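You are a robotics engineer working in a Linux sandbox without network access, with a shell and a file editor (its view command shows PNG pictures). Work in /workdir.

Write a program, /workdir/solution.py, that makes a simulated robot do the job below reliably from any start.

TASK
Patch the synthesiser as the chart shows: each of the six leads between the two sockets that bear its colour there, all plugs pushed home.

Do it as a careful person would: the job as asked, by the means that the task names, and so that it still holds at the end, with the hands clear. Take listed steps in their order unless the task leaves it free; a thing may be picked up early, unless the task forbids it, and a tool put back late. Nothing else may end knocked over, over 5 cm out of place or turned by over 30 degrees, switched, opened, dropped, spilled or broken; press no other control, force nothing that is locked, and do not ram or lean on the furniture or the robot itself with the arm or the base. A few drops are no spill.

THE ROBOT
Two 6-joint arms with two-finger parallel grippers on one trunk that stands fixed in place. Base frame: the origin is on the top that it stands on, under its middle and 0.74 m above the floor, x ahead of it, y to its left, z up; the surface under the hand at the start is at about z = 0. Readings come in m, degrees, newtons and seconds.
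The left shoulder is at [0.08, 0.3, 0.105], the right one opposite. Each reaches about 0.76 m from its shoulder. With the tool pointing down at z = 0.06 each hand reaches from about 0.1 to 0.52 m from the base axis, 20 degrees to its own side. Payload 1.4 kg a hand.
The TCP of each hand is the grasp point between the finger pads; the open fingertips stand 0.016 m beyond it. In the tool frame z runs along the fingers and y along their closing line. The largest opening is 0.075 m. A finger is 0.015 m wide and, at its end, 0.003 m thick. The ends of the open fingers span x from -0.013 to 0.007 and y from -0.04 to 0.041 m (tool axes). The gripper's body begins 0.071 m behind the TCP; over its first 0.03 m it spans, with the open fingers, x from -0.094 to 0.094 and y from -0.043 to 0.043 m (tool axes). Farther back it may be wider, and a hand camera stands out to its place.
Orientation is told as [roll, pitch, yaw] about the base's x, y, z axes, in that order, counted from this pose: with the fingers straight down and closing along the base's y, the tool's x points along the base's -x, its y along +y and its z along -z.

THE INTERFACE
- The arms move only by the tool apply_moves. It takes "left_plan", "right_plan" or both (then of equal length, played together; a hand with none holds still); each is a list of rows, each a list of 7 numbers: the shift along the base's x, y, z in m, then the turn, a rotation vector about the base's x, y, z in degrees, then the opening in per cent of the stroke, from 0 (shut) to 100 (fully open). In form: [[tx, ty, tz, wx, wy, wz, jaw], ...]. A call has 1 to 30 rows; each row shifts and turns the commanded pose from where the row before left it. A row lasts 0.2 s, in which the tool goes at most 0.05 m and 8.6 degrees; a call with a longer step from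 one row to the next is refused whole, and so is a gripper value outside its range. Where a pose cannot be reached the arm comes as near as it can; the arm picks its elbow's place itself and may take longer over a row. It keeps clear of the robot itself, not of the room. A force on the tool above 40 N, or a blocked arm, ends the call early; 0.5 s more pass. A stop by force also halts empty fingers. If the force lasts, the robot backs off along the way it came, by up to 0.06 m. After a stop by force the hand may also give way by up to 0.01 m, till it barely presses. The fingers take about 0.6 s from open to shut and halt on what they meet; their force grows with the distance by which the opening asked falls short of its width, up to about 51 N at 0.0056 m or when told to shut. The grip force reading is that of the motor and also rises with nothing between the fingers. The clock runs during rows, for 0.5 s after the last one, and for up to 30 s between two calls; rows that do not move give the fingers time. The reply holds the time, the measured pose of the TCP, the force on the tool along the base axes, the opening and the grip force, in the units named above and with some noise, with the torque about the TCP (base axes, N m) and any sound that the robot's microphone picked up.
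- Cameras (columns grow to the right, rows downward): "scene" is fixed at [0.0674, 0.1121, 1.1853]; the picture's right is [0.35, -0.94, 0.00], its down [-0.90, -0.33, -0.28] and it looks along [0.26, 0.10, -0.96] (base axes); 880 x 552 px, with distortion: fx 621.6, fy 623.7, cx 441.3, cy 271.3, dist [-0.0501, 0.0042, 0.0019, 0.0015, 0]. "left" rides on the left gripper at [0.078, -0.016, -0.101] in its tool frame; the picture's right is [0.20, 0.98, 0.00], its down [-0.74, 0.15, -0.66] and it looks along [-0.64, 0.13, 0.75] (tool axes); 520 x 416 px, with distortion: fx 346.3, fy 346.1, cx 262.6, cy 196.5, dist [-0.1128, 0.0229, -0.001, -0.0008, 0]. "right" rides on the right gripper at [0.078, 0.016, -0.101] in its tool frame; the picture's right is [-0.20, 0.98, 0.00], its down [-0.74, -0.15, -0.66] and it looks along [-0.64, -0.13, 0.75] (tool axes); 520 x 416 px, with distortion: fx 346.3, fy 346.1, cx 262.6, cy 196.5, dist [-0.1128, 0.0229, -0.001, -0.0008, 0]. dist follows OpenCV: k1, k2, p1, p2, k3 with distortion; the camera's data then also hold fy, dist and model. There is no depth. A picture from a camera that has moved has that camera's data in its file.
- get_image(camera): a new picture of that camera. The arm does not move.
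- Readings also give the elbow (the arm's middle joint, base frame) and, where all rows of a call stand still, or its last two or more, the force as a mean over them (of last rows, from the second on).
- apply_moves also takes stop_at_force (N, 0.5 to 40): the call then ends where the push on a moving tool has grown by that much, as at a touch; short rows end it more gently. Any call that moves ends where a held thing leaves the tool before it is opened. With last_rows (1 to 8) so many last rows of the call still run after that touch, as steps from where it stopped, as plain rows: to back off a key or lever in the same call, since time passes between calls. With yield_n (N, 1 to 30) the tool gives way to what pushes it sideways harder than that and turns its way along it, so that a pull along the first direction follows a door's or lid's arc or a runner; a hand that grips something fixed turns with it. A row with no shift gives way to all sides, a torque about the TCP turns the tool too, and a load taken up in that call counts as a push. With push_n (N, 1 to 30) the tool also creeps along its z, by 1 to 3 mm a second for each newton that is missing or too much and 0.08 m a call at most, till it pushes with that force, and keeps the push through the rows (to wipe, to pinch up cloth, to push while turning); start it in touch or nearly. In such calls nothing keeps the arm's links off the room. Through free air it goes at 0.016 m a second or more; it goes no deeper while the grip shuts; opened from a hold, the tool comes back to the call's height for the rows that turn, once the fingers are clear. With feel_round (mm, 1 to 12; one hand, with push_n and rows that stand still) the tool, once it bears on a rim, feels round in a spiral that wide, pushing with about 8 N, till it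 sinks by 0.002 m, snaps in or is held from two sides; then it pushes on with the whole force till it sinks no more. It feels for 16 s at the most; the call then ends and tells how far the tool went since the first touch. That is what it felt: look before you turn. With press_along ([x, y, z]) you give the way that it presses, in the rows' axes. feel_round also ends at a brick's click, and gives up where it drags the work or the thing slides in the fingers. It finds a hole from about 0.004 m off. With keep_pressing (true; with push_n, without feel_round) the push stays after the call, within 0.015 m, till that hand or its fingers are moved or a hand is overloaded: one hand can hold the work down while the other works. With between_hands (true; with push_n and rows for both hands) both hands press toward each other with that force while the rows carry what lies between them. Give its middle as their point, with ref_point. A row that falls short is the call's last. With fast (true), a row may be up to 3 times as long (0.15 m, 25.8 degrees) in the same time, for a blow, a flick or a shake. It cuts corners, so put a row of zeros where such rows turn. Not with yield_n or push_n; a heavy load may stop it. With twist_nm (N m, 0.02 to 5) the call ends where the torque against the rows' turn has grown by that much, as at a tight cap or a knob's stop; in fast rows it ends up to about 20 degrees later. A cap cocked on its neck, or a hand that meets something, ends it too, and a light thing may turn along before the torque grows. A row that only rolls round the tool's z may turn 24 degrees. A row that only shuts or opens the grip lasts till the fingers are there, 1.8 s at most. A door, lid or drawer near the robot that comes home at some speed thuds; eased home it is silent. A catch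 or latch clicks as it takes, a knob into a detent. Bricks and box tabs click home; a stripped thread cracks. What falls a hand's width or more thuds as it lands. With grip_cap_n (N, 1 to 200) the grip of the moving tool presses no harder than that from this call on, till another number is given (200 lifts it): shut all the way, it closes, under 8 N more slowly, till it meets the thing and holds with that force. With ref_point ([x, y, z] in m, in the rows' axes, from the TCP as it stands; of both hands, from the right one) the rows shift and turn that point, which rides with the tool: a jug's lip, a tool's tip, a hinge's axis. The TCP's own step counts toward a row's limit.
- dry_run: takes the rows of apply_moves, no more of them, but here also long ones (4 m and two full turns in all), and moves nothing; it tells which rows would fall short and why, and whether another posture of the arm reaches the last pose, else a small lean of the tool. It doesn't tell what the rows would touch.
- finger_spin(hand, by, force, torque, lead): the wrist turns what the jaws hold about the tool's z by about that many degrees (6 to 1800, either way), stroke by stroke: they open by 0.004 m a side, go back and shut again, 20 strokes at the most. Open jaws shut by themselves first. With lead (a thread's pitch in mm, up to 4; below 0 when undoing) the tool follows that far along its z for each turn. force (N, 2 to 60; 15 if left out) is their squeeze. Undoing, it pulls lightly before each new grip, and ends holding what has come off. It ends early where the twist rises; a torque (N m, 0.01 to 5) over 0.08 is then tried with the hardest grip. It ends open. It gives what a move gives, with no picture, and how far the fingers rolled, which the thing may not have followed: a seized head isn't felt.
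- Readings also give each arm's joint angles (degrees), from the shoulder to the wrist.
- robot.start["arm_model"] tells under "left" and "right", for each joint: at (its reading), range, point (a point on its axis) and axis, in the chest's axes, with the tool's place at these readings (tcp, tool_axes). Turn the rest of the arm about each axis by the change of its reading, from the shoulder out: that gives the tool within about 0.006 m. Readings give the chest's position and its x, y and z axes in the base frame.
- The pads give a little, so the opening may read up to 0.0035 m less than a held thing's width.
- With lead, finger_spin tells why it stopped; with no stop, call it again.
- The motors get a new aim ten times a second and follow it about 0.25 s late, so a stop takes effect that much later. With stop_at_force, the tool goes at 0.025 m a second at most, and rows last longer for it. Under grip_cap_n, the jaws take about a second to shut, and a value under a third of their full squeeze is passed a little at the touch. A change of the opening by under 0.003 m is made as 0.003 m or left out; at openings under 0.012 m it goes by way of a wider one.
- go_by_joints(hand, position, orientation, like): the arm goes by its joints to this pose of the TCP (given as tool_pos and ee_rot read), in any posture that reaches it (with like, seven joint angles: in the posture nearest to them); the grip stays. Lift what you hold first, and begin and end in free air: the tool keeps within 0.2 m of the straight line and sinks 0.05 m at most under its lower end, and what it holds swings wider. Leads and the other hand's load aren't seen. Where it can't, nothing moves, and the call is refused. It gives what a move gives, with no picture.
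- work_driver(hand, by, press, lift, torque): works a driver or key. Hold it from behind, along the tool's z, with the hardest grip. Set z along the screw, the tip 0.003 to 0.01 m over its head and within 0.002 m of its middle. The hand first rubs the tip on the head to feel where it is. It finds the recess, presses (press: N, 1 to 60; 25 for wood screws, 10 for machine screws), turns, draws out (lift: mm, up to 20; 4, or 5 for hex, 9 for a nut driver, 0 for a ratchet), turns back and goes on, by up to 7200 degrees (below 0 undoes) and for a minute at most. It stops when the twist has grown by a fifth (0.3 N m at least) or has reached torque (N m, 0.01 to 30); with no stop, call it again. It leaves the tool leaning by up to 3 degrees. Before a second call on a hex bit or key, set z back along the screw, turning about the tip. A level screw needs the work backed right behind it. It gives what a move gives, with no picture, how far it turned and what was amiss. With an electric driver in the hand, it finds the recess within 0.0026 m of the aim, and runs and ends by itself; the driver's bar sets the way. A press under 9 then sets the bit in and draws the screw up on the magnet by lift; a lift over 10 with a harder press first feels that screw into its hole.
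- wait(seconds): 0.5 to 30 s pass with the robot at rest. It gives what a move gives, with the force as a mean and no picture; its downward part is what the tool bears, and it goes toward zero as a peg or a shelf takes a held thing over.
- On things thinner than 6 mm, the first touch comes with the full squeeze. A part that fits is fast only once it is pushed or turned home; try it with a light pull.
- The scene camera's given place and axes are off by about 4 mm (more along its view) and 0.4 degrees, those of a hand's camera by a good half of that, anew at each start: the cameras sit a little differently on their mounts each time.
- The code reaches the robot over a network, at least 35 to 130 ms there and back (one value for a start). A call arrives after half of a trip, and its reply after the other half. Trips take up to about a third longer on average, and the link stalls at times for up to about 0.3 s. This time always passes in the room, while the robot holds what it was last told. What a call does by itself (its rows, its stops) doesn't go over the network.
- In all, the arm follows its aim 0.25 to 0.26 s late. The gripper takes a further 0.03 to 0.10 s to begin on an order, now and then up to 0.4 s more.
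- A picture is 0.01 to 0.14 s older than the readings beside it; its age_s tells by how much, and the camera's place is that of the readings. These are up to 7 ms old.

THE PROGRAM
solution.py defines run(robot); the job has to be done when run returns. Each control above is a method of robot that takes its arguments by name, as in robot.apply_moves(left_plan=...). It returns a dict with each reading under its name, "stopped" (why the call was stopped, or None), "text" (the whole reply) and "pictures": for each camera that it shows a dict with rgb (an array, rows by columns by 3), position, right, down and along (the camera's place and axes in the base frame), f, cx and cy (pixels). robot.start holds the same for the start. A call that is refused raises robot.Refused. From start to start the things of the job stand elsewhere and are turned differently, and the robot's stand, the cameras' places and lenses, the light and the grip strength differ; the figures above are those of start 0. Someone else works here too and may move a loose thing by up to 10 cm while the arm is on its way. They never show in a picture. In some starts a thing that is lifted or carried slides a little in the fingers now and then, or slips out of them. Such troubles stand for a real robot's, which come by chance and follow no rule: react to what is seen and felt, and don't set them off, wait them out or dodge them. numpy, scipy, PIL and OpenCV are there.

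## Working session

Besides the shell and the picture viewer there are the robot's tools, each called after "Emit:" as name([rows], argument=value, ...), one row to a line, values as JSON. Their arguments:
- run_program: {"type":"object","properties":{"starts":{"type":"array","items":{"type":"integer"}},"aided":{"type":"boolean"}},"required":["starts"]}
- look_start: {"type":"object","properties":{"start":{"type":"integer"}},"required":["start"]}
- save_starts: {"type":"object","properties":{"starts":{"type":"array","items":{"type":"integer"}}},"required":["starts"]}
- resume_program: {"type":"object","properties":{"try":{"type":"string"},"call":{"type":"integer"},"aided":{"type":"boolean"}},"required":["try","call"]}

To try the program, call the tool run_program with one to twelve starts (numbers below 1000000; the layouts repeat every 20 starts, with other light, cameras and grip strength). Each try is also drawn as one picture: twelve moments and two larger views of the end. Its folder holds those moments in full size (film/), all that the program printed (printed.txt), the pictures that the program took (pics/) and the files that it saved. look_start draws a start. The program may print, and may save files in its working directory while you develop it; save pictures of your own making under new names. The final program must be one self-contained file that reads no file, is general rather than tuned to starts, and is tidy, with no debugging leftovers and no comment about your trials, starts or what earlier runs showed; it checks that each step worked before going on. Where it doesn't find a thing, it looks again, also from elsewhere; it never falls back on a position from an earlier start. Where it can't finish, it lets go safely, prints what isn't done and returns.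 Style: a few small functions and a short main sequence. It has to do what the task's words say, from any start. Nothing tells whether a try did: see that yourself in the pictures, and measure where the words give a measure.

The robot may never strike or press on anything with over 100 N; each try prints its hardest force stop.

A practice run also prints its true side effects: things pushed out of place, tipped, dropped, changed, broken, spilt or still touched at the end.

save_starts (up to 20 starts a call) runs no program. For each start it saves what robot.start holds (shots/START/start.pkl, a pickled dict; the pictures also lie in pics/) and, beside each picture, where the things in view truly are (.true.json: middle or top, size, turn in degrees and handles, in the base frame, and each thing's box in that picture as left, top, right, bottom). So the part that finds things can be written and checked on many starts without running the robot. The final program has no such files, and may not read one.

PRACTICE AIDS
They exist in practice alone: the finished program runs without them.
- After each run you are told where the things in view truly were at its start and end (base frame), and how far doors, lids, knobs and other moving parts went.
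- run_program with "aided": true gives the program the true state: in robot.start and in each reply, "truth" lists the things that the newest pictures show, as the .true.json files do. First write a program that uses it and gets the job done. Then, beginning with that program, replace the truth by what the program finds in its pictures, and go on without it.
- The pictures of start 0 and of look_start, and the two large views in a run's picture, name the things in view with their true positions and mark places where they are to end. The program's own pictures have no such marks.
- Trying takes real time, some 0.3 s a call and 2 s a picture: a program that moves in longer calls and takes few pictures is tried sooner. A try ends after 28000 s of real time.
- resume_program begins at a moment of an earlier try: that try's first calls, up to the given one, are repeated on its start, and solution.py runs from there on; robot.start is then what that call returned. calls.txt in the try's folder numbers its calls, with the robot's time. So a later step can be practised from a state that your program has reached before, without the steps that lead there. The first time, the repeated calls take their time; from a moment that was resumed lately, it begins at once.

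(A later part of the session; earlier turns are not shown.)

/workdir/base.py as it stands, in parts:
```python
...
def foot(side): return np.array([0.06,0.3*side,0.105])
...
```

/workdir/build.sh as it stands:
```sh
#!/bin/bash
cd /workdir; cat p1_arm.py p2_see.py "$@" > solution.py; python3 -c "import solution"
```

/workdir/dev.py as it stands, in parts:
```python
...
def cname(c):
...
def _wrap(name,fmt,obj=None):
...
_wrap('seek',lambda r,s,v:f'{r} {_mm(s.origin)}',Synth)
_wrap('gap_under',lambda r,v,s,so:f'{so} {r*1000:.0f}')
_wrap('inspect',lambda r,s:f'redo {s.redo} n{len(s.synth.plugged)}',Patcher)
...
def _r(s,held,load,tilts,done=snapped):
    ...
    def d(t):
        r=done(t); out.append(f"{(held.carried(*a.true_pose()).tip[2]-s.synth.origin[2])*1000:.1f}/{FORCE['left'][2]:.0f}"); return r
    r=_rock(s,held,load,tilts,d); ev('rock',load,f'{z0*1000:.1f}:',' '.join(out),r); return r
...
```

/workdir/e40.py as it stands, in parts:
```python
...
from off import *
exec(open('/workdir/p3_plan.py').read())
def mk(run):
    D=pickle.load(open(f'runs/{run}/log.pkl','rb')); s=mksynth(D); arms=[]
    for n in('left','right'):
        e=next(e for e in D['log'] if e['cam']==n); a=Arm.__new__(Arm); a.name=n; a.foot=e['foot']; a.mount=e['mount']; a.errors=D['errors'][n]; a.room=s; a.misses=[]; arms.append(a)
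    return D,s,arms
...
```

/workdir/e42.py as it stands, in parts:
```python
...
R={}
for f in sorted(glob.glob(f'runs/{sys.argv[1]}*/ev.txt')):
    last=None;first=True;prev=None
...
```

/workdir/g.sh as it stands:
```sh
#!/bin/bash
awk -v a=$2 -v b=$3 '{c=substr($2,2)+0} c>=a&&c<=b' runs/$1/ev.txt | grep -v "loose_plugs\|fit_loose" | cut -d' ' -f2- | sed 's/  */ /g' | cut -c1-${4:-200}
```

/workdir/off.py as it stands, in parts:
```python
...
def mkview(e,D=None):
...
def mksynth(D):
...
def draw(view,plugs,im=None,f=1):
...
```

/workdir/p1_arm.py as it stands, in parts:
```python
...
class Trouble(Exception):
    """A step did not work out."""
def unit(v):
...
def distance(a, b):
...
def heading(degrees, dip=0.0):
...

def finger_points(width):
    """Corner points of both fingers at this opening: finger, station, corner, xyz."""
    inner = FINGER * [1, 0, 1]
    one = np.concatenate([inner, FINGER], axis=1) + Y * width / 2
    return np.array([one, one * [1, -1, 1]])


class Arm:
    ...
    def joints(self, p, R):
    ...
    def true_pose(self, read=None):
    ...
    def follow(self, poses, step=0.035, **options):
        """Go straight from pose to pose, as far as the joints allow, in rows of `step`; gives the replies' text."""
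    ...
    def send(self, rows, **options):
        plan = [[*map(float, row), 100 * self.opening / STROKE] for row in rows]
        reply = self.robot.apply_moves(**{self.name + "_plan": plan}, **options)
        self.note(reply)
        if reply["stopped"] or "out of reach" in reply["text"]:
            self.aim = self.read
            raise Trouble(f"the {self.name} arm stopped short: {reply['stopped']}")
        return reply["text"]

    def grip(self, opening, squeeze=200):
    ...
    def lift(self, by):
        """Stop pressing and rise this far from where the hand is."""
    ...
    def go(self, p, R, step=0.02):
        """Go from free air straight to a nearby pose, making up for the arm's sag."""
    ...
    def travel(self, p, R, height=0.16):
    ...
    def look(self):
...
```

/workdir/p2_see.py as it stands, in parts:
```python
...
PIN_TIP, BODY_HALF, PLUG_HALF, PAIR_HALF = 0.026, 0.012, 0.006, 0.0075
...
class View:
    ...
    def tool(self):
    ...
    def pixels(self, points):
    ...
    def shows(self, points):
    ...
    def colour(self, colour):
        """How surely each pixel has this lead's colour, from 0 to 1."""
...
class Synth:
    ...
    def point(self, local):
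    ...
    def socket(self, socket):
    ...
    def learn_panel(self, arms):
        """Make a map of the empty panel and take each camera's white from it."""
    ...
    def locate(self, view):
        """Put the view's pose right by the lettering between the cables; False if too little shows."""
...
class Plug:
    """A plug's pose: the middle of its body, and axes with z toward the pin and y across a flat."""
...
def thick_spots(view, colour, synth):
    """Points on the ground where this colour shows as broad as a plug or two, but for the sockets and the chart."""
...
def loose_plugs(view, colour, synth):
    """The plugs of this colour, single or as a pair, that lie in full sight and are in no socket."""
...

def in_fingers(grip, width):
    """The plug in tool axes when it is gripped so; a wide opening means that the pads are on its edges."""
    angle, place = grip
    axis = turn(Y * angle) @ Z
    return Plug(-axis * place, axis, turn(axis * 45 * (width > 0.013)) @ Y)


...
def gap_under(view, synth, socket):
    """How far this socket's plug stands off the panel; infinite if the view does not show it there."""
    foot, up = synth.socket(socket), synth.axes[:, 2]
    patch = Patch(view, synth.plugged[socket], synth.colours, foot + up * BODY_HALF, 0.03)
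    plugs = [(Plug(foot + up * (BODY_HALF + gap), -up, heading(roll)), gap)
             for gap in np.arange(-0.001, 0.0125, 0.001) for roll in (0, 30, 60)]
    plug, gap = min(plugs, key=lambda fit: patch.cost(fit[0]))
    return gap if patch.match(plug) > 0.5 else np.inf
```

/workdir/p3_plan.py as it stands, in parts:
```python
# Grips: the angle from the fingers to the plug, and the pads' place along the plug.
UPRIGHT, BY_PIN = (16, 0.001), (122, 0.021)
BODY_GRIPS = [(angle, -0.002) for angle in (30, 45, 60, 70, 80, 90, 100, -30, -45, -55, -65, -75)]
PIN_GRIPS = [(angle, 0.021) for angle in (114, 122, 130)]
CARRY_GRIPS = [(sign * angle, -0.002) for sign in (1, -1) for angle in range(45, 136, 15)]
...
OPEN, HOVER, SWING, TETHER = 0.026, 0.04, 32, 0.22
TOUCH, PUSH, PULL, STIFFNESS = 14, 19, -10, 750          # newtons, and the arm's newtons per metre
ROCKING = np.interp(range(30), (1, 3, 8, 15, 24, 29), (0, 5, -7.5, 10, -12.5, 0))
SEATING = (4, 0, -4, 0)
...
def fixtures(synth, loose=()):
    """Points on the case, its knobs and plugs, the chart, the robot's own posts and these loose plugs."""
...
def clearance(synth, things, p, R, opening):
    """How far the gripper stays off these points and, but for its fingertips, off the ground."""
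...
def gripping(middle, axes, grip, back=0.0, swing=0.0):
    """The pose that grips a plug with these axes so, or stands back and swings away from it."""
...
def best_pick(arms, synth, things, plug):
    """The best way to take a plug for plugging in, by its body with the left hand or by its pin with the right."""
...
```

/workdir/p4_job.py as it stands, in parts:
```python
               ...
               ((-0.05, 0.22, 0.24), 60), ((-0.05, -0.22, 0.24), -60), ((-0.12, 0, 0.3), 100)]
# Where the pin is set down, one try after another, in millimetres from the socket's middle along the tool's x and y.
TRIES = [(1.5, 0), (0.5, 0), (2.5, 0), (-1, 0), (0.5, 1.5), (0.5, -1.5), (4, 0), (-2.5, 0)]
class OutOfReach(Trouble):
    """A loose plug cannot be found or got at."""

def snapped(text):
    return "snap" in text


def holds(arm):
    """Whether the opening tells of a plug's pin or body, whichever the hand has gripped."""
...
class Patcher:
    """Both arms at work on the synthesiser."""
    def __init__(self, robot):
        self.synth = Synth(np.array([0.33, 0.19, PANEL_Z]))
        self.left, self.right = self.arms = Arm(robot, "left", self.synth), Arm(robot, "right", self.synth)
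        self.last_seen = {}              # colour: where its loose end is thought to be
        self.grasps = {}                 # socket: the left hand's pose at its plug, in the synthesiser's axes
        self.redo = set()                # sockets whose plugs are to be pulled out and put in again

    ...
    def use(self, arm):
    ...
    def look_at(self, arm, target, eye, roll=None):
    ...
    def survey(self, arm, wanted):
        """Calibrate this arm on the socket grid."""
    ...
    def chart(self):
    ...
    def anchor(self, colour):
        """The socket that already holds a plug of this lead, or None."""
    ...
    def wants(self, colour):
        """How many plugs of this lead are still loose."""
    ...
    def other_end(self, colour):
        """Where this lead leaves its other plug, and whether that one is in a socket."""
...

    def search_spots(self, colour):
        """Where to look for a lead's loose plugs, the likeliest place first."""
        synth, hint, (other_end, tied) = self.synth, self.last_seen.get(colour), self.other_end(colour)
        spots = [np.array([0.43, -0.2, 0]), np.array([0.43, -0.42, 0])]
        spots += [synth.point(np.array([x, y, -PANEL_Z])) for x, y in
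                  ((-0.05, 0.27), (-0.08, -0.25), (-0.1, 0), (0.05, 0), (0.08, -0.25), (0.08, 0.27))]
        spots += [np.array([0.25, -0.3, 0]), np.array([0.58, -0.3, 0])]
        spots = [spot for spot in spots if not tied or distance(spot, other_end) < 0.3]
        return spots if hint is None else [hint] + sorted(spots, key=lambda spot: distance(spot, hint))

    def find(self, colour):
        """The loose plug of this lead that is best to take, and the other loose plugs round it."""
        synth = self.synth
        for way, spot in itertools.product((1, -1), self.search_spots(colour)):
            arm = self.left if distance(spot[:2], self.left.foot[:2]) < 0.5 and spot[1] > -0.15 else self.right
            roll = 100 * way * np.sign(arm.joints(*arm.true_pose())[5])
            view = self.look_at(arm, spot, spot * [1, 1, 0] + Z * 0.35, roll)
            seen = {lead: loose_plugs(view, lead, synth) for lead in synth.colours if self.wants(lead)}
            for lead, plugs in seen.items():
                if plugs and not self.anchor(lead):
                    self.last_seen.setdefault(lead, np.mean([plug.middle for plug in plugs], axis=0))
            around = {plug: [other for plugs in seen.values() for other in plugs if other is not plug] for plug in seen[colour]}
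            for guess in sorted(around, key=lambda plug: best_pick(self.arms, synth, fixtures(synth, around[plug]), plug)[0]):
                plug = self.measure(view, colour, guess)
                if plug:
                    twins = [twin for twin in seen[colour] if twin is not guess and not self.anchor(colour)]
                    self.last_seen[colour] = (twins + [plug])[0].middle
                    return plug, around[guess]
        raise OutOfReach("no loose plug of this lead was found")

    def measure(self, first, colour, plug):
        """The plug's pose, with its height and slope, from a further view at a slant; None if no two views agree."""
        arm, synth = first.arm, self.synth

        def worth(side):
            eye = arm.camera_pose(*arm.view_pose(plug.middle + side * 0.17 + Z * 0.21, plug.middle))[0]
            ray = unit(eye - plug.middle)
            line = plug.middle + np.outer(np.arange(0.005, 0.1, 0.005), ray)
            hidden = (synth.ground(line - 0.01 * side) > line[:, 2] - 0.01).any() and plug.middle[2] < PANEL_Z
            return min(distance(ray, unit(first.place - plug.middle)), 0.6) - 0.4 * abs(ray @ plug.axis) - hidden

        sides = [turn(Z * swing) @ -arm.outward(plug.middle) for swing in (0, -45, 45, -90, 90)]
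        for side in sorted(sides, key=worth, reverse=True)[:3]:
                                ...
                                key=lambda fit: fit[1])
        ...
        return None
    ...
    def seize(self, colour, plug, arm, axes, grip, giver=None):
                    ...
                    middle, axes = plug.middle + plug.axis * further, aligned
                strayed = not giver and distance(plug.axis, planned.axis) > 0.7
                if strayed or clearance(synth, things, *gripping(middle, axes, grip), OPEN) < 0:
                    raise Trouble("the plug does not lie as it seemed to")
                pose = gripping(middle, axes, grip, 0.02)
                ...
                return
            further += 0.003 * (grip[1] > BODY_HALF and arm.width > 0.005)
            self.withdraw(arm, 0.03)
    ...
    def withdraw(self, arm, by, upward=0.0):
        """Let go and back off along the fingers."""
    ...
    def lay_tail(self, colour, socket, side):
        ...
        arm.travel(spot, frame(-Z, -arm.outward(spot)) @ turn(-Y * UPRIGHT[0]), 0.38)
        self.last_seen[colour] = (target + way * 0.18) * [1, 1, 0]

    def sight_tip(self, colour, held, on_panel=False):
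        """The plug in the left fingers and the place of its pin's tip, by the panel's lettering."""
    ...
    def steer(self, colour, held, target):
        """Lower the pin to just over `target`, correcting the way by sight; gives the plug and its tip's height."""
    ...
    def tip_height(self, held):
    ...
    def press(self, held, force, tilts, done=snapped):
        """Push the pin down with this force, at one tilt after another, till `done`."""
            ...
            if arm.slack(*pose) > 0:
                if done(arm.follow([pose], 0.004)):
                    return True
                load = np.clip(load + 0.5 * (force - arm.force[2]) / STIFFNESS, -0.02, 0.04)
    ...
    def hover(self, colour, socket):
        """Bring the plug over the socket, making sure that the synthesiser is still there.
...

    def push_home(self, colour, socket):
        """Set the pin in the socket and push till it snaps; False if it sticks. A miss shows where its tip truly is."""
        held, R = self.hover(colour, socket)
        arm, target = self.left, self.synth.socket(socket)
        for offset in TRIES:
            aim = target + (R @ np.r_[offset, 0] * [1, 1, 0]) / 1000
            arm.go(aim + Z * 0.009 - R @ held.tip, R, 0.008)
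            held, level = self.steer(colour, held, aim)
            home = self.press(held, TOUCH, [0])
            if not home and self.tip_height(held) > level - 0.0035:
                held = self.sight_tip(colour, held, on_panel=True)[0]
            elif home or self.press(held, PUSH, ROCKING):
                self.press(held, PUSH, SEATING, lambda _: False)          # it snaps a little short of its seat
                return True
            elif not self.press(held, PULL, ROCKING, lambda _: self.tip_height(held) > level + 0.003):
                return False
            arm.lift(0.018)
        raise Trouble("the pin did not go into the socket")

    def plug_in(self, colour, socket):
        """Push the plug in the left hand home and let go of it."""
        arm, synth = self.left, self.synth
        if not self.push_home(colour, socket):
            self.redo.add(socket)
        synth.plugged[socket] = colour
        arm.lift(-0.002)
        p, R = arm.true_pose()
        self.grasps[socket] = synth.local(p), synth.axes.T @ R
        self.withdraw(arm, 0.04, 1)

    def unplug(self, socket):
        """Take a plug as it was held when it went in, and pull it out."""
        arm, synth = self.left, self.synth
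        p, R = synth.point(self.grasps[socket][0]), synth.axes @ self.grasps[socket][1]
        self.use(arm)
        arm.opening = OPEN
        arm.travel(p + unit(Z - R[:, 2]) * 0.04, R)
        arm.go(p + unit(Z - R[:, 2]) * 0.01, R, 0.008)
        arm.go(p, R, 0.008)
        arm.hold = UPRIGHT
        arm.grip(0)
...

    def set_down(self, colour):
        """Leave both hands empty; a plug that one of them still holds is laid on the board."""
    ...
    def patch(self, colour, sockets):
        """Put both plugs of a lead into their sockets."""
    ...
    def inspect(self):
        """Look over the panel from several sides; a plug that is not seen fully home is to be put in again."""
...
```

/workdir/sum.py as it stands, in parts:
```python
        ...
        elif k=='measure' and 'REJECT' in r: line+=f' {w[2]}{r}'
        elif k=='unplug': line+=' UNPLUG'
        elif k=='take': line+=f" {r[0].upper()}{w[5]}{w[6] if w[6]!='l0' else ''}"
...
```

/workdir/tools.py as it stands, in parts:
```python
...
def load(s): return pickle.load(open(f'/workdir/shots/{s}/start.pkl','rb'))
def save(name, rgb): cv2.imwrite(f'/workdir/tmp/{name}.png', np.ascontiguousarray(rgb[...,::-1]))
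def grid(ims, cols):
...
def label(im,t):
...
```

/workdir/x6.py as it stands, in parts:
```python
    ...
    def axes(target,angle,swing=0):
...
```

View /workdir/tmp/s.png

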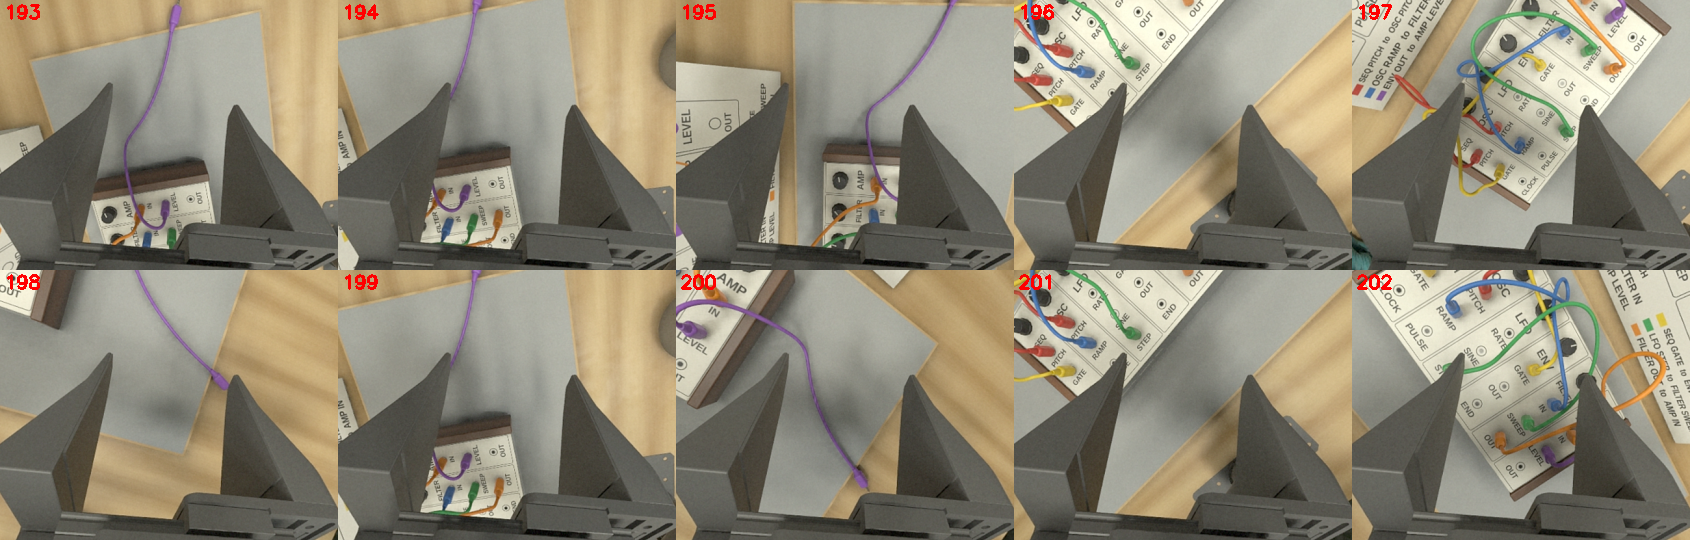

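```bash
cd /workdir && python3 - <<'EOF'
def sub(p,a,b):
    assert p.count(a)==1,(p.count(a),a); return p.replace(a,b)
p=open('p1_arm.py').read()
p=sub(p,'''            self.aim = self.read
            raise Trouble(f"the {self.name} arm stopped short: {reply['stopped']}")
''','''            self.aim = self.read
            if not snapped(reply["text"]):          # the jolt of a plug that snaps home may end the call
                raise Trouble(f"the {self.name} arm stopped short")
''')
p=sub(p,'''def finger_points(width):''','''def snapped(text):
    return "snap" in text


def finger_points(width):''')
open('p1_arm.py','w').write(p)

p=open('p3_plan.py').read()
p=sub(p,"UPRIGHT, BY_PIN = (16, 0.001), (122, 0.021)","UPRIGHT, BY_PIN = (16, 0.001), (122, 0.0225)")
p=sub(p,"PIN_GRIPS = [(angle, 0.021) for","PIN_GRIPS = [(angle, 0.022) for")
open('p3_plan.py','w').write(p)

p=open('p4_job.py').read()
p=sub(p,'''def snapped(text):
    return "snap" in text


''','')
p=sub(p,"further += 0.003 *","further += 0.0035 *")
p=sub(p,'''                strayed = not giver and distance(plug.axis, planned.axis) > 0.7
                if strayed or clearance(synth, things, *gripping(middle, axes, grip), OPEN) < 0:
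''','''                blocked = clearance(synth, things, *gripping(middle, axes, grip), OPEN) < 0
                if not giver and (blocked or distance(plug.axis, planned.axis) > 0.7):
''')
p=sub(p,"(target + way * 0.18) * [1, 1, 0]","(target + way * 0.21) * [1, 1, 0]")
a=p.index("    def search_spots(self"); b=p.index("    def measure(self")
p=p[:a]+'''    def search_spots(self, colour):
        """Where to look for a lead's loose plugs, the likeliest place first."""
        synth, hint, (other_end, tied) = self.synth, self.last_seen.get(colour), self.other_end(colour)
        if tied:
            spots = [other_end + heading(angle) * 0.22 for angle in range(60, 301, 40)] + [other_end]
        else:
            spots = [np.r_[xy, 0] for xy in TABLE_SPOTS[:2]] + [synth.point(np.r_[xy, 0]) for xy in BOARD_SPOTS]
            spots += [np.r_[xy, 0] for xy in TABLE_SPOTS[2:]]
        spots = spots if hint is None else [hint] + sorted(spots, key=lambda spot: distance(spot, hint))
        return [np.array([max(spot[0], 0.18), spot[1], 0]) for spot in spots]

    def search(self, colour):
        """Views from above in search of a lead's loose plugs. What shows at the edge of one is looked at next."""
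        def from_top(spot, way):
            arm = self.left if distance(spot[:2], self.left.foot[:2]) < 0.5 and spot[1] > -0.15 else self.right
            return self.look_at(arm, spot, spot + Z * 0.35, 100 * way * np.sign(arm.joints(*arm.true_pose())[5]))

        visited = []
        for way, spot in itertools.product((1, -1), self.search_spots(colour)):
            view = from_top(spot, way)
            visited.append(spot)
            yield view
            for glimpse in itertools.islice(thick_spots(view, colour, self.synth), 2):
                if all(distance(glimpse[:2], other[:2]) > 0.05 for other in visited):
                    visited.append(glimpse)
                    yield from_top(glimpse * [1, 1, 0], 1)

    def find(self, colour):
        """The loose plug of this lead that is best to take, and the other loose plugs round it."""
        synth = self.synth
        for view in self.search(colour):
            seen = {lead: loose_plugs(view, lead, synth) for lead in synth.colours if self.wants(lead)}
            for lead, plugs in seen.items():
                if plugs and not self.anchor(lead):
                    self.last_seen.setdefault(lead, np.mean([plug.middle for plug in plugs], axis=0))
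            around = {plug: [other for plugs in seen.values() for other in plugs if other is not plug] for plug in seen[colour]}
            for guess in sorted(around, key=lambda plug: best_pick(self.arms, synth, fixtures(synth, around[plug]), plug)[0]):
                plug = self.measure(view, colour, guess)
                if plug:
                    twins = [twin for twin in seen[colour] if twin is not guess and not self.anchor(colour)]
                    self.last_seen[colour] = (twins + [plug])[0].middle
                    return plug, around[guess]
        raise OutOfReach("no loose plug of this lead was found")

'''+p[b:]
p=sub(p,'''# Where the pin is set down''','''# Where loose plugs are looked for: on the table to the right, and on the board round the synthesiser.
TABLE_SPOTS = [(0.43, -0.2), (0.43, -0.42), (0.25, -0.3), (0.58, -0.3)]
BOARD_SPOTS = [(-0.05, 0.27), (-0.08, -0.25), (-0.1, 0), (0.05, 0), (0.08, -0.25), (0.08, 0.27)]
# Where the pin is set down''')
a=p.index("    def push_home(self"); b=p.index("    def set_down(self")
p=p[:a]+'''    def push_home(self, colour, socket):
        """Set the pin in the socket and push till it snaps or sticks fast. A miss shows where its tip truly is."""
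        held, R = self.hover(colour, socket)
        arm, target = self.left, self.synth.socket(socket)
        for offset in TRIES:
            aim = target + (R @ np.r_[offset, 0] * [1, 1, 0]) / 1000
            arm.go(aim + Z * 0.009 - R @ held.tip, R, 0.008)
            held, level = self.steer(colour, held, aim)
            home = self.press(held, TOUCH, [0])
            if home or self.tip_height(held) < level - 0.0035:
                if home or self.press(held, PUSH, ROCKING):
                    self.press(held, PUSH, SEATING, None)          # it snaps a little short of its seat
                    return
                if not self.press(held, PULL, ROCKING, lambda _: self.tip_height(held) > level + 0.003):
                    return
                arm.lift(0.018)          # the plug may have slid in the fingers, so touch the bare panel
                arm.go(target + R[:, 1] * 0.012 + Z * 0.009 - R @ held.tip, R, 0.008)
                self.press(held, TOUCH, [0, 0], None)
            held = self.sight_tip(colour, held, on_panel=True)[0]
            arm.lift(0.018)
        raise Trouble("the pin did not go into the socket")

    def let_go(self, socket):
        """Let go of a plug in its socket; gives how far it stands off the panel, if that shows."""
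        self.left.lift(-0.002)
        self.withdraw(self.left, 0.04, 1)
        view = self.left.look()
        return gap_under(view, self.synth, socket) if self.synth.locate(view) else np.inf

    def grasp(self, socket, back=0.0):
        """The left hand's pose at a plug in this socket, or on its way there."""
        R = self.synth.axes @ self.grasps[socket]
        return self.synth.socket(socket) + Z * (BODY_HALF + 0.003) + unit(Z - R[:, 2]) * back, R

    def regrip(self, socket):
        """Take a plug as it was held when it went in; gives it in tool axes."""
        arm = self.left
        arm.opening, arm.hold = OPEN, UPRIGHT
        for back in (0.012, 0):
            arm.go(*self.grasp(socket, back), 0.008)
        arm.grip(0)
        if not holds(arm):
            del self.synth.plugged[socket]
            self.redo.discard(socket)
            raise Trouble("the plug has come out of its socket")
        return in_fingers(UPRIGHT, arm.width)

    def plug_in(self, colour, socket):
        """Push the plug in the left hand home and let go of it; while it stands high, push with a fresh grip."""
        self.push_home(colour, socket)
        self.synth.plugged[socket] = colour
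        self.grasps[socket] = self.synth.axes.T @ self.left.true_pose(self.left.aim)[1]
        for pushes in range(3):
            gap = self.let_go(socket)
            if gap < 0.0015 or gap == np.inf or pushes == 2:
                break
            self.press(self.regrip(socket), PUSH, [*ROCKING[:19], 0], None)

    def unplug(self, socket):
        arm, level = self.left, self.synth.socket(socket)[2]
        self.use(arm)
        arm.opening = OPEN
        arm.travel(*self.grasp(socket, 0.04))
        held = self.regrip(socket)
        if not self.press(held, PULL - 4, ROCKING, lambda _: self.tip_height(held) > level + 0.003):
            self.let_go(socket)
            raise Trouble("the plug sticks in its socket")
        del self.synth.plugged[socket]
        self.redo.remove(socket)

'''+p[b:]
p=sub(p,'''                if done(arm.follow([pose], 0.004)):
                    return True''','''                text = arm.follow([pose], 0.004)
                if done and done(text):
                    return True''')
p=sub(p,"# socket: the left hand's pose at its plug, in the synthesiser's axes","# socket: the left hand's axes at its plug, in the synthesiser's axes")
open('p4_job.py','w').write(p)
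p=open('dev.py').read()
p=sub(p,"r=done(t); out","r=bool(done and done(t)); out")
p=sub(p,"_wrap('gap_under',lambda r,v,s,so:f'{so} {r*1000:.0f}')","""def _gu(r,v,s,so):
    tr=[t for t in v.truth or [] if t['name']==cname(s.plugged[so])+' plug' and distance(t['centre'][:2],s.socket(so)[:2])<0.015]
    return f'{so} {r*1000:.1f}'+(f" T{tr[0]['centre'][2]*1000-72:.0f}" if tr else '')
_wrap('gap_under',_gu)
_wrap('let_go',lambda r,s,so:f'{r*1000:.1f}',Patcher)""")
open('dev.py','w').write(p)
p=open('sum.py').read()
p=sub(p,"        elif k=='unplug':","        elif k=='let_go': line+=f' g{w[4]}'\n        elif k=='unplug':")
open('sum.py','w').write(p)
EOF
grep -n "look_at<find" *.py | cut -c1-80; ./build.sh p3_plan.py p4_job.py dev.py
```

```text
e33.py:12:        if e['tag'] not in('look_at<find','look_at<measure'): continue
e34.py:11:        if e['tag'] not in('look_at<find','look_at<measure'): continue
```

```bash
cd /workdir && python3 - <<'EOF'
def sub(p,a,b):
    assert p.count(a)==1,(p.count(a),a); return p.replace(a,b)
p=open('p4_job.py').read()
p=sub(p,'''        """Take a plug as it was held when it went in; gives it in tool axes."""''','''        """Take a plug as it was held when it went in; False if none is there."""''')
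p=sub(p,'''        if not holds(arm):
            del self.synth.plugged[socket]
            self.redo.discard(socket)
            raise Trouble("the plug has come out of its socket")
        return in_fingers(UPRIGHT, arm.width)
''','''        return holds(arm)
''')
p=sub(p,'''        for pushes in range(3):
            gap = self.let_go(socket)
            if gap < 0.0015 or gap == np.inf or pushes == 2:
                break
            self.press(self.regrip(socket), PUSH, [*ROCKING[:19], 0], None)
''','''        for pushes in range(3):
            gap = self.let_go(socket)
            if gap < 0.0015 or gap == np.inf or pushes == 2:
                break
            if self.regrip(socket):
                self.press(in_fingers(UPRIGHT), PUSH, [*ROCKING[:19], 0], None)
''')
a=p.index("    def unplug(self"); b=p.index("    def set_down(self")
p=p[:a]+'''    def unplug(self, socket):
        arm, held, level = self.left, in_fingers(UPRIGHT), self.synth.socket(socket)[2] + 0.003
        self.use(arm)
        arm.opening = OPEN
        arm.travel(*self.grasp(socket, 0.04))
        if self.regrip(socket) and not self.press(held, PULL - 4, ROCKING, lambda _: self.tip_height(held) > level):
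            self.let_go(socket)
            raise Trouble("the plug sticks in its socket")
        del self.synth.plugged[socket]
        self.redo.remove(socket)
        if not holds(arm):
            raise Trouble("the plug has come out of its socket")

'''+p[b:]
open('p4_job.py','w').write(p)
p=open('p2_see.py').read()
p=sub(p,"def in_fingers(grip, width):","def in_fingers(grip, width=0.0):")
open('p2_see.py','w').write(p)
EOF
cat > x11.py <<'EOF'

def _exp(robot):
    job=Patcher(robot); s=job.synth
    job.survey(job.left,7); s.learn_panel(job.arms[:1]); leads=job.chart(); job.survey(job.right,6); s.learn_panel(job.arms)
    pr=Patcher.press; n=[0]
    def press(self,held,force,tilts,done=snapped):
        if force==PUSH and tilts is ROCKING:
            n[0]+=1
            if n[0]==2: pr(self,held,force,[0],done); return False     # exercise pull + probe
            return True
        if tilts is SEATING: return False
        return pr(self,held,force,tilts,done)
    Patcher.press=press
    c=[c for c in leads if cname(c)=='yellow'][0]
    job.patch(c,leads[c]); job.redo.add(leads[c][1]); Patcher.press=pr; job.patch(c,leads[c]); job.inspect()
_run=_exp
EOF
./build.sh p3_plan.py p4_job.py dev.py x11.py
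```

```text
(no output)
```

Emit:
run_program(starts=[4,6,11], aided=true)

```text
start 4: the program ran to its end; ended at 635 s after 326 calls; force stops 0; side effects: none; picture: runs/051_start4/film.png
truly, at the start (base frame, m): red lead middle [0.48, -0.266, 0.003]; red plug middle [0.373, -0.249, 0.006], turned 90.0 degrees; red plug middle [0.373, -0.284, 0.006], turned 90.0 degrees; yellow lead middle [0.296, 0.446, 0.012]; yellow plug middle [0.189, 0.462, 0.015], turned 91.0 degrees; yellow plug middle [0.189, 0.427, 0.015], turned 91.0 degrees; blue lead middle [0.526, -0.317, 0.003]; blue plug middle [0.418, -0.315, 0.006], turned 98.0 degrees; blue plug middle [0.423, -0.35, 0.006], turned 98.0 degrees; green lead middle [0.297, 0.376, 0.012]; green plug middle [0.19, 0.392, 0.015], turned 91.0 degrees; green plug middle [0.19, 0.357, 0.015], turned 91.0 degrees; purple lead middle [0.422, -0.478, 0.003]; purple plug middle [0.337, -0.411, 0.006], turned 61.0 degrees; purple plug middle [0.32, -0.441, 0.006], turned 61.0 degrees; orange lead middle [0.302, -0.084, 0.012]
truly, at the end (base frame, m): red lead middle [0.48, -0.266, 0.003]; red plug middle [0.373, -0.249, 0.006], turned 90.0 degrees; yellow lead middle [0.361, 0.176, 0.09]; yellow plug middle [0.307, 0.249, 0.072], turned -105.0 degrees; yellow plug middle [0.345, 0.112, 0.072], turned 147.0 degrees; blue lead middle [0.526, -0.317, 0.003]; green lead middle [0.298, 0.375, 0.012]; green plug middle [0.19, 0.392, 0.015], turned 90.0 degrees; green plug middle [0.191, 0.357, 0.015], turned 90.0 degrees; purple lead middle [0.422, -0.478, 0.003]; purple plug middle [0.337, -0.411, 0.006], turned 61.0 degrees; purple plug middle [0.32, -0.441, 0.006], turned 61.0 degrees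; orange lead middle [0.302, -0.084, 0.012]; orange plug middle [0.195, -0.068, 0.015], turned 90.0 degrees; orange plug middle [0.195, -0.103, 0.015], turned 90.0 degrees; patch synthesiser middle [0.328, 0.135, 0.036], turned -89.0 degrees
plugged 2 views 61 calls 326 real 985

start 6: the program ran to its end; ended at 696 s after 365 calls; force stops 0; side effects: none; picture: runs/051_start6/film.png
truly, at the start (base frame, m): red lead middle [0.607, -0.076, 0.003]; red plug middle [0.5, -0.095, 0.006], turned 109.0 degrees; red plug middle [0.511, -0.128, 0.006], turned 109.0 degrees; yellow lead middle [0.36, 0.6, 0.012]; yellow plug middle [0.253, 0.617, 0.015], turned 90.0 degrees; yellow plug middle [0.253, 0.583, 0.015], turned 90.0 degrees; blue lead middle [0.504, -0.15, 0.003]; blue plug middle [0.41, -0.093, 0.006], turned 86.0 degrees; blue plug middle [0.408, -0.128, 0.006], turned 86.0 degrees; green lead middle [0.36, 0.53, 0.012]; green plug middle [0.253, 0.547, 0.015], turned 90.0 degrees; green plug middle [0.253, 0.513, 0.015], turned 90.0 degrees; purple lead middle [0.633, -0.281, 0.003]; purple plug middle [0.527, -0.257, 0.006], turned 86.0 degrees; purple plug middle [0.525, -0.292, 0.006], turned 86.0 degrees; orange lead middle [0.36, 0.07, 0.012]
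truly, at the end (base frame, m): red lead middle [0.607, -0.076, 0.003]; red plug middle [0.5, -0.095, 0.006], turned 109.0 degrees; red plug middle [0.511, -0.128, 0.006], turned 109.0 degrees; yellow lead middle [0.421, 0.345, 0.1]; yellow plug middle [0.405, 0.267, 0.072], turned 174.0 degrees; yellow plug middle [0.369, 0.405, 0.072], turned -72.0 degrees; blue lead middle [0.504, -0.15, 0.003]; blue plug middle [0.41, -0.093, 0.006], turned 86.0 degrees; blue plug middle [0.408, -0.128, 0.006], turned 86.0 degrees; green lead middle [0.36, 0.53, 0.012]; green plug middle [0.253, 0.547, 0.015], turned 90.0 degrees; green plug middle [0.253, 0.513, 0.015], turned 90.0 degrees; purple lead middle [0.633, -0.281, 0.003]; purple plug middle [0.527, -0.257, 0.006], turned 86.0 degrees; purple plug middle [0.525, -0.292, 0.006], turned 86.0 degrees; orange lead middle [0.36, 0.069, 0.012]
[514s v68] Lead between sockets (0, 1) and (3, 0): the plug has come out of its socket.
plugged 2 views 87 calls 365 real 1068

start 11: the program ran to its end; ended at 525 s after 264 calls; force stops 0; side effects: none; picture: runs/051_start11/film.png
truly, at the start (base frame, m): red lead middle [0.539, -0.195, 0.003]; red plug middle [0.43, -0.202, 0.006], turned 103.0 degrees; red plug middle [0.438, -0.236, 0.006], turned 103.0 degrees; yellow lead middle [0.306, 0.495, 0.012]; yellow plug middle [0.199, 0.514, 0.015], turned 89.0 degrees; yellow plug middle [0.199, 0.479, 0.015], turned 89.0 degrees; blue lead middle [0.427, -0.306, 0.004]; blue plug middle [0.349, -0.231, 0.006], turned 58.0 degrees; blue plug middle [0.326, -0.265, 0.006], turned 57.0 degrees; green lead middle [0.305, 0.425, 0.012]; green plug middle [0.198, 0.444, 0.015], turned 89.0 degrees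; green plug middle [0.198, 0.409, 0.015], turned 89.0 degrees; purple lead middle [0.44, -0.31, 0.005]; purple plug middle [0.328, -0.315, 0.007], turned 103.0 degrees; purple plug middle [0.342, -0.349, 0.006], turned 101.0 degrees; patch tempo knob middle [0.392, 0.299, 0.068], turned to 60.0 degrees (shut 0.0, open 270.0)
truly, at the end (base frame, m): red lead middle [0.539, -0.195, 0.003]; red plug middle [0.43, -0.202, 0.006], turned 103.0 degrees; red plug middle [0.438, -0.236, 0.006], turned 103.0 degrees; yellow lead middle [0.362, 0.23, 0.093]; yellow plug middle [0.312, 0.3, 0.072], turned -91.0 degrees; yellow plug middle [0.346, 0.161, 0.072], turned -116.0 degrees; blue lead middle [0.427, -0.306, 0.004]; blue plug middle [0.349, -0.231, 0.006], turned 58.0 degrees; blue plug middle [0.326, -0.265, 0.006], turned 57.0 degrees; green lead middle [0.305, 0.425, 0.012]; green plug middle [0.198, 0.444, 0.015], turned 89.0 degrees; green plug middle [0.198, 0.409, 0.015], turned 89.0 degrees; purple lead middle [0.44, -0.31, 0.005]; purple plug middle [0.328, -0.315, 0.007], turned 103.0 degrees; orange lead middle [0.3, -0.035, 0.012]; orange plug middle [0.192, -0.016, 0.015], turned 90.0 degrees
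truly, parts that move: patch tempo knob turns from 0 (shut) to 270 (open) degrees: 60 at the start, 60 to 60 on the way, 60 at the end; patch rate knob turns from 0 (shut) to 270 (open) degrees: 122 at the start, 121.9 to 122 on the way, 121.9 at the end; patch tone knob turns from 0 (shut) to 270 (open) degrees: 184 at the start, 184 to 184 on the way, 184 at the end; patch volume knob turns from 0 (shut) to 270 (open) degrees: 215 at the start, 215 to 215 on the way, 215 at the end; patch decay knob turns from 0 (shut) to 270 (open) degrees: 153 at the start, 153 to 153 on the way, 153 at the end; patch tune knob turns from 0 (shut) to 270 (open) degrees: 91 at the start, 91 to 91 on the way, 91 at the end
plugged 2 views 67 calls 264 real 821
```

```bash
cd /workdir && python3 sum.py 051 | cut -c1-400; grep -h gap_under runs/051*/ev.txt | cut -d' ' -f3,5- | tr '\n' ';'; echo; grep -h "rock 19" runs/051_start6/ev.txt | cut -c1-250
```

```text
## 051_start11
c36 yellow: v20[202 517 15] h178 d-1 La90 M285 v24lH(10,0,-7)t2m.94...-5.0 g7.0 push20! g1.0 => (01) 288/418
c118 yellow: v33[292 475 17] h127 d-2 La90 M192...-2.3|(-3.0,1.1)..-2.6|(-6.2,2.1)....7.8|(4.0,-1.0)...-2.8 push1! pull10.3|(3.1,9.6)..-5.5 g10.0 push20! g1.0 => (30) 474/742
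 <pop> pull1 UNPLUG....-3.8 push2 s0.0 g1.0 => (30) 507/807
 INSPECT redo set() n2
## 051_start4
c43 yellow: v23[188 463 16] h-179 d-1 La100 M270 v27lH(9,0,-6)t1m.95...-5.1 g8.0 push20! g1.0 => (01) 314/454
c126 yellow: v36[273 392 21] h136 d2 La90 M193 v40lH(6,-1,-7)t0m.93...-4.6 push1! pull22.6|(8.6,8.6)....-7.2 g8.0 push20! g2.0 push20! g2.0 => (30) 521/793
 <pop> pull1 UNPLUG....-4.8 push1 s-1.2 g2.0 push20! g2.0 push20! g2.0 => (30) 631/982
 INSPECT redo set() n2
## 051_start6
c46 yellow: v24[255 586 18] h-180 d-5 La100 M351 v28lH(8,0,-4)t1m.97....3.6|(2.9,1.4)...-6.1 g9.0 push20! g2.0 push20! g2.0 => (01) 347/517
c167 yellow: v43[352 630 20] h113 d-0 La90 M207 v47lH(8,-0,-0)t1m.90.....-5.7 push1 <pop> pull73.2|(2.7,12.0)....-0.2|(-0.9,-0.4)....-0.3|(-0.5,-0.0)...-4.7 ginf => (30) 506/798
 lw 
    !! c268 v68 the plug has come out of its socket.
   c270 yellow: v74[419 303 72] h125 d18 La80 M207 v78lH(8,-1,-3)t0m.91....-5.0 push2 s-0.5 g2.0 push20! g1.0 => (30) 691/1064
 INSPECT redo set() n2
v29 (0, 1) 7.0 T7;v30 (0, 1) 1.0 T0;v57 (3, 0) 10.0 T8;v58 (3, 0) 1.0 T0;v63 (3, 0) 1.0 T0;v64 (0, 1) 5.0 T0;v64 (3, 0) 1.0 T0;v65 (0, 1) inf T0;v66 (0, 1) 0.0 T0;v32 (0, 1) 8.0 T8;v33 (0, 1) 1.0 T0;v50 (3, 0) 8.0 T7;v51 (3, 0) 2.0 T0;v52 (3, 0) 2.0 T0;v57 (3, 0) 2.0 T0;v58 (3, 0) 2.0 T0;v59 (3, 0) 2.0 T0;v60 (0, 1) -1.0 T0;v60 (3, 0) 0.0 T0;v38 (0, 1) 9.0 T7;v39 (0, 1) 2.0 T0;v40 (0, 1) 2.0 T0;v68 (3, 0) inf T20;v84 (3, 0) 2.0 T0;v85 (3, 0) 1.0 T0;v86 (0, 1) 0.0 T0;v86 (3, 0) 1.0 T0;
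308/437 c136 v38 rock 19 -10.2: -18.1/12 -18.9/20 -18.7/17 -18.8/18 -18.9/20 -18.8/20 -18.5/22 -18.5/21 -18.2/19 -18.1/16 -18.7/16 -19.1/17 -19.1/18 -19.0/18 -18.6/19 -18.4/18 -18.6/20 -18.5/20 -19.0/19 -19.0/22 False
343/508 c163 v39 rock 19 -10.1: -11.6/15 -11.8/18 -11.8/15 -11.9/17 -12.1/19 -12.0/22 -11.9/20 -11.8/21 -11.6/19 -11.8/14 -12.3/18 -12.3/15 -12.6/19 -12.3/19 -12.2/19 -11.9/18 -11.7/21 -12.1/20 -12.4/20 -12.4/21 False
448/662 c216 v53 rock 19 -5.7: -11.8/14 True
646/970 c328 v83 rock 19 -5.0: -7.6/14 -12.0/16 True
651/980 c332 v83 rock 19 -12.0: -12.0/12 -12.2/18 -12.1/19 -12.5/15 False
686/1053 c359 v84 rock 19 -10.7: -12.2/15 -12.4/18 -12.5/15 -12.7/14 -13.0/21 -12.7/20 -12.3/19 -12.3/20 -12.1/21 -12.3/17 -12.9/14 -13.2/18 -13.3/18 -13.0/19 -13.2/16 -12.8/19 -12.5/20 -12.7/21 -13.0/21 -13.2/21 False
```

```bash
cd /workdir && cat > e43.py <<'EOF'
import sys,glob,pickle
from off import *
ims=[]
for d in sorted(glob.glob(f'runs/{sys.argv[1]}*')):
    D=pickle.load(open(d+'/log.pkl','rb')); s=mksynth(D)
    for i,e in enumerate(D['log']):
        if not e['tag'].startswith('let_go'): continue
        e['pic']['rgb']=cv2.imdecode(e['pic']['rgb'],1); v=mkview(e); s.plugged=e['plugged']
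        if not s.locate(v): continue
        so=min(s.plugged,key=lambda so:distance(s.socket(so)[:2],v.tool()[0][:2])); c=s.plugged[so]
        tr=[t for t in v.truth or [] if t['name']==cname(c)+' plug' and distance(t['centre'][:2],s.socket(so)[:2])<0.015]
        T_=tr[0]['centre'][2]*1000-72 if tr else np.nan
        g=gap_under(v,s,so)
        foot,up=s.socket(so),s.axes[:,2]
        p=Plug(foot+up*(BODY_HALF+np.nan_to_num(T_)/1000),-up,v.tool()[1][:,1])
        f=3;h=42; im=draw(v,[p],f=f); cc=(np.clip(v.pixels(p.middle+up*0.004),h,np.subtract(v.size,h))*f).astype(int); H=h*f
        m=v.colour(c)[...,None]; mk=draw(v,[p],np.dstack([m[...,0]*200]*2+[(1-v.open)*120]).astype(np.uint8),f=f)
        ims.append(np.vstack([T.label(x[cc[1]-H:cc[1]+H,cc[0]-H+30:cc[0]+H-30],t) for x,t in((im,f'{d[14:]}:{i}'),(mk,f'g{g*1000:.1f} T{T_:.0f}'))]))
T.save('s',T.grid(ims[::int(sys.argv[2])][:18],9))
EOF
python3 e43.py 051 2
```

```text
(no output)
```

View /workdir/tmp/s.png

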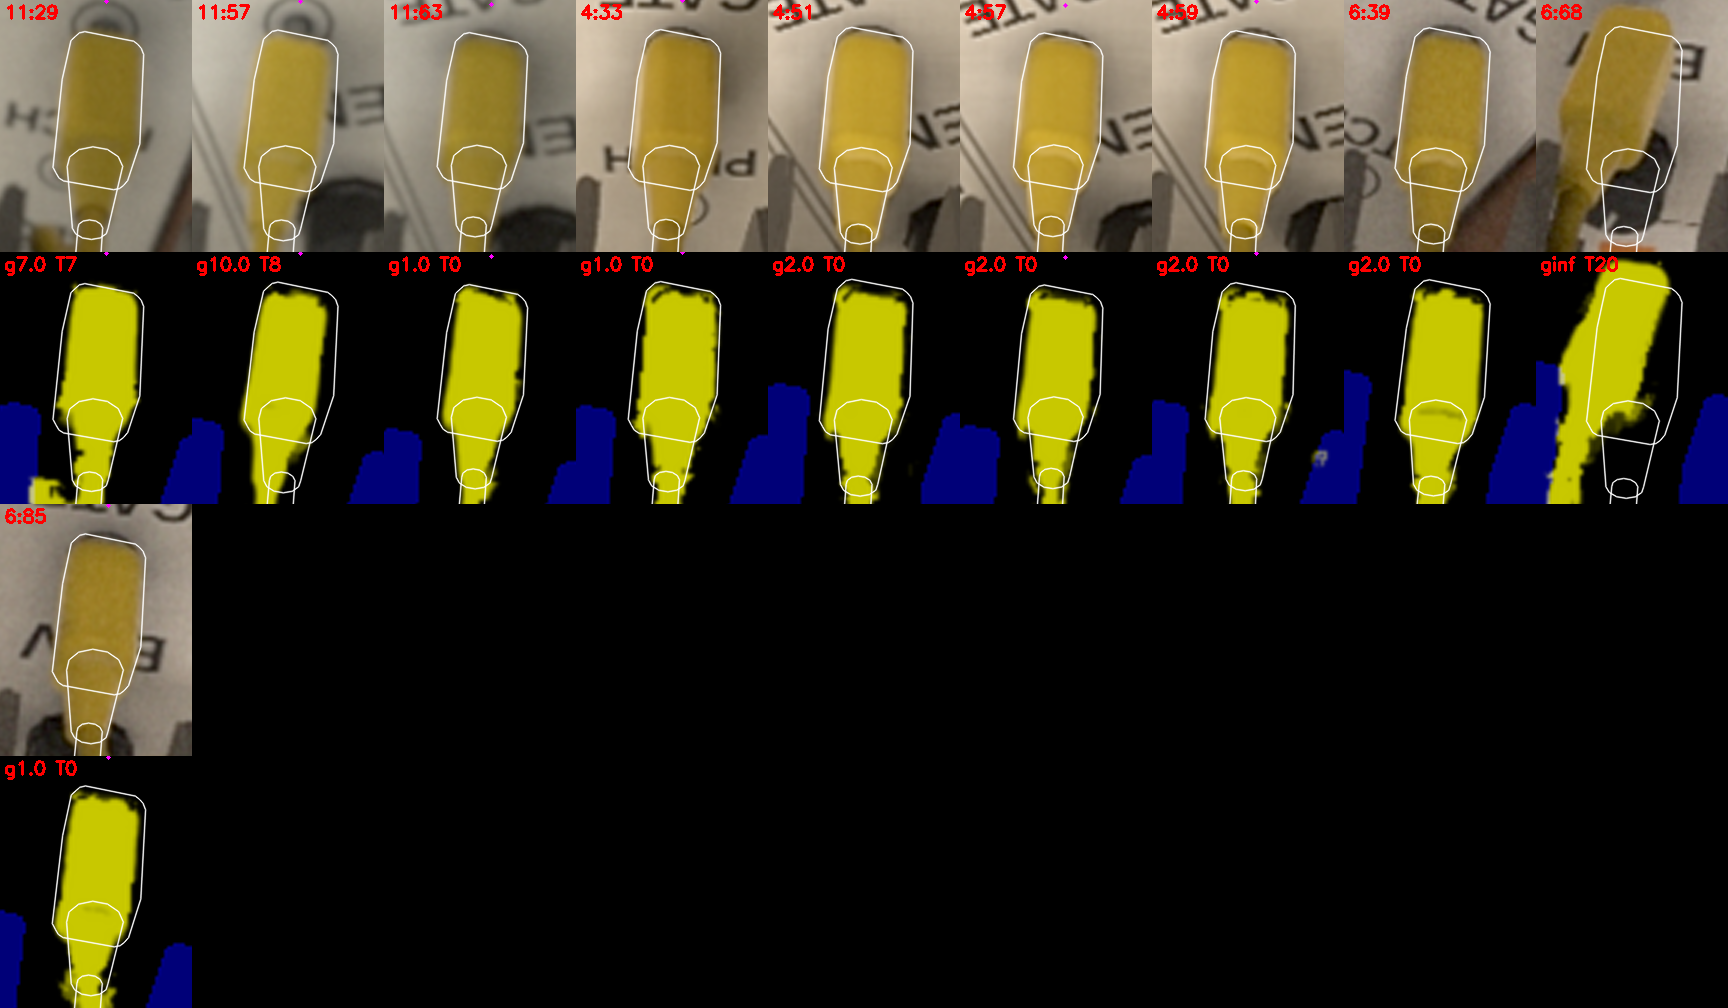

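```bash
cd /workdir && sed -i 's/if gap < 0.0015 or gap == np.inf or pushes == 2:/if gap < 0.0023 or gap == np.inf or pushes == 2:/' p4_job.py && sed -i 's/for gap in np.arange(-0.001, 0.0125, 0.001) for roll/for gap in np.arange(-0.001, 0.012, 0.0005) for roll/' p2_see.py && ./build.sh p3_plan.py p4_job.py dev.py
```

```text
(no output)
```

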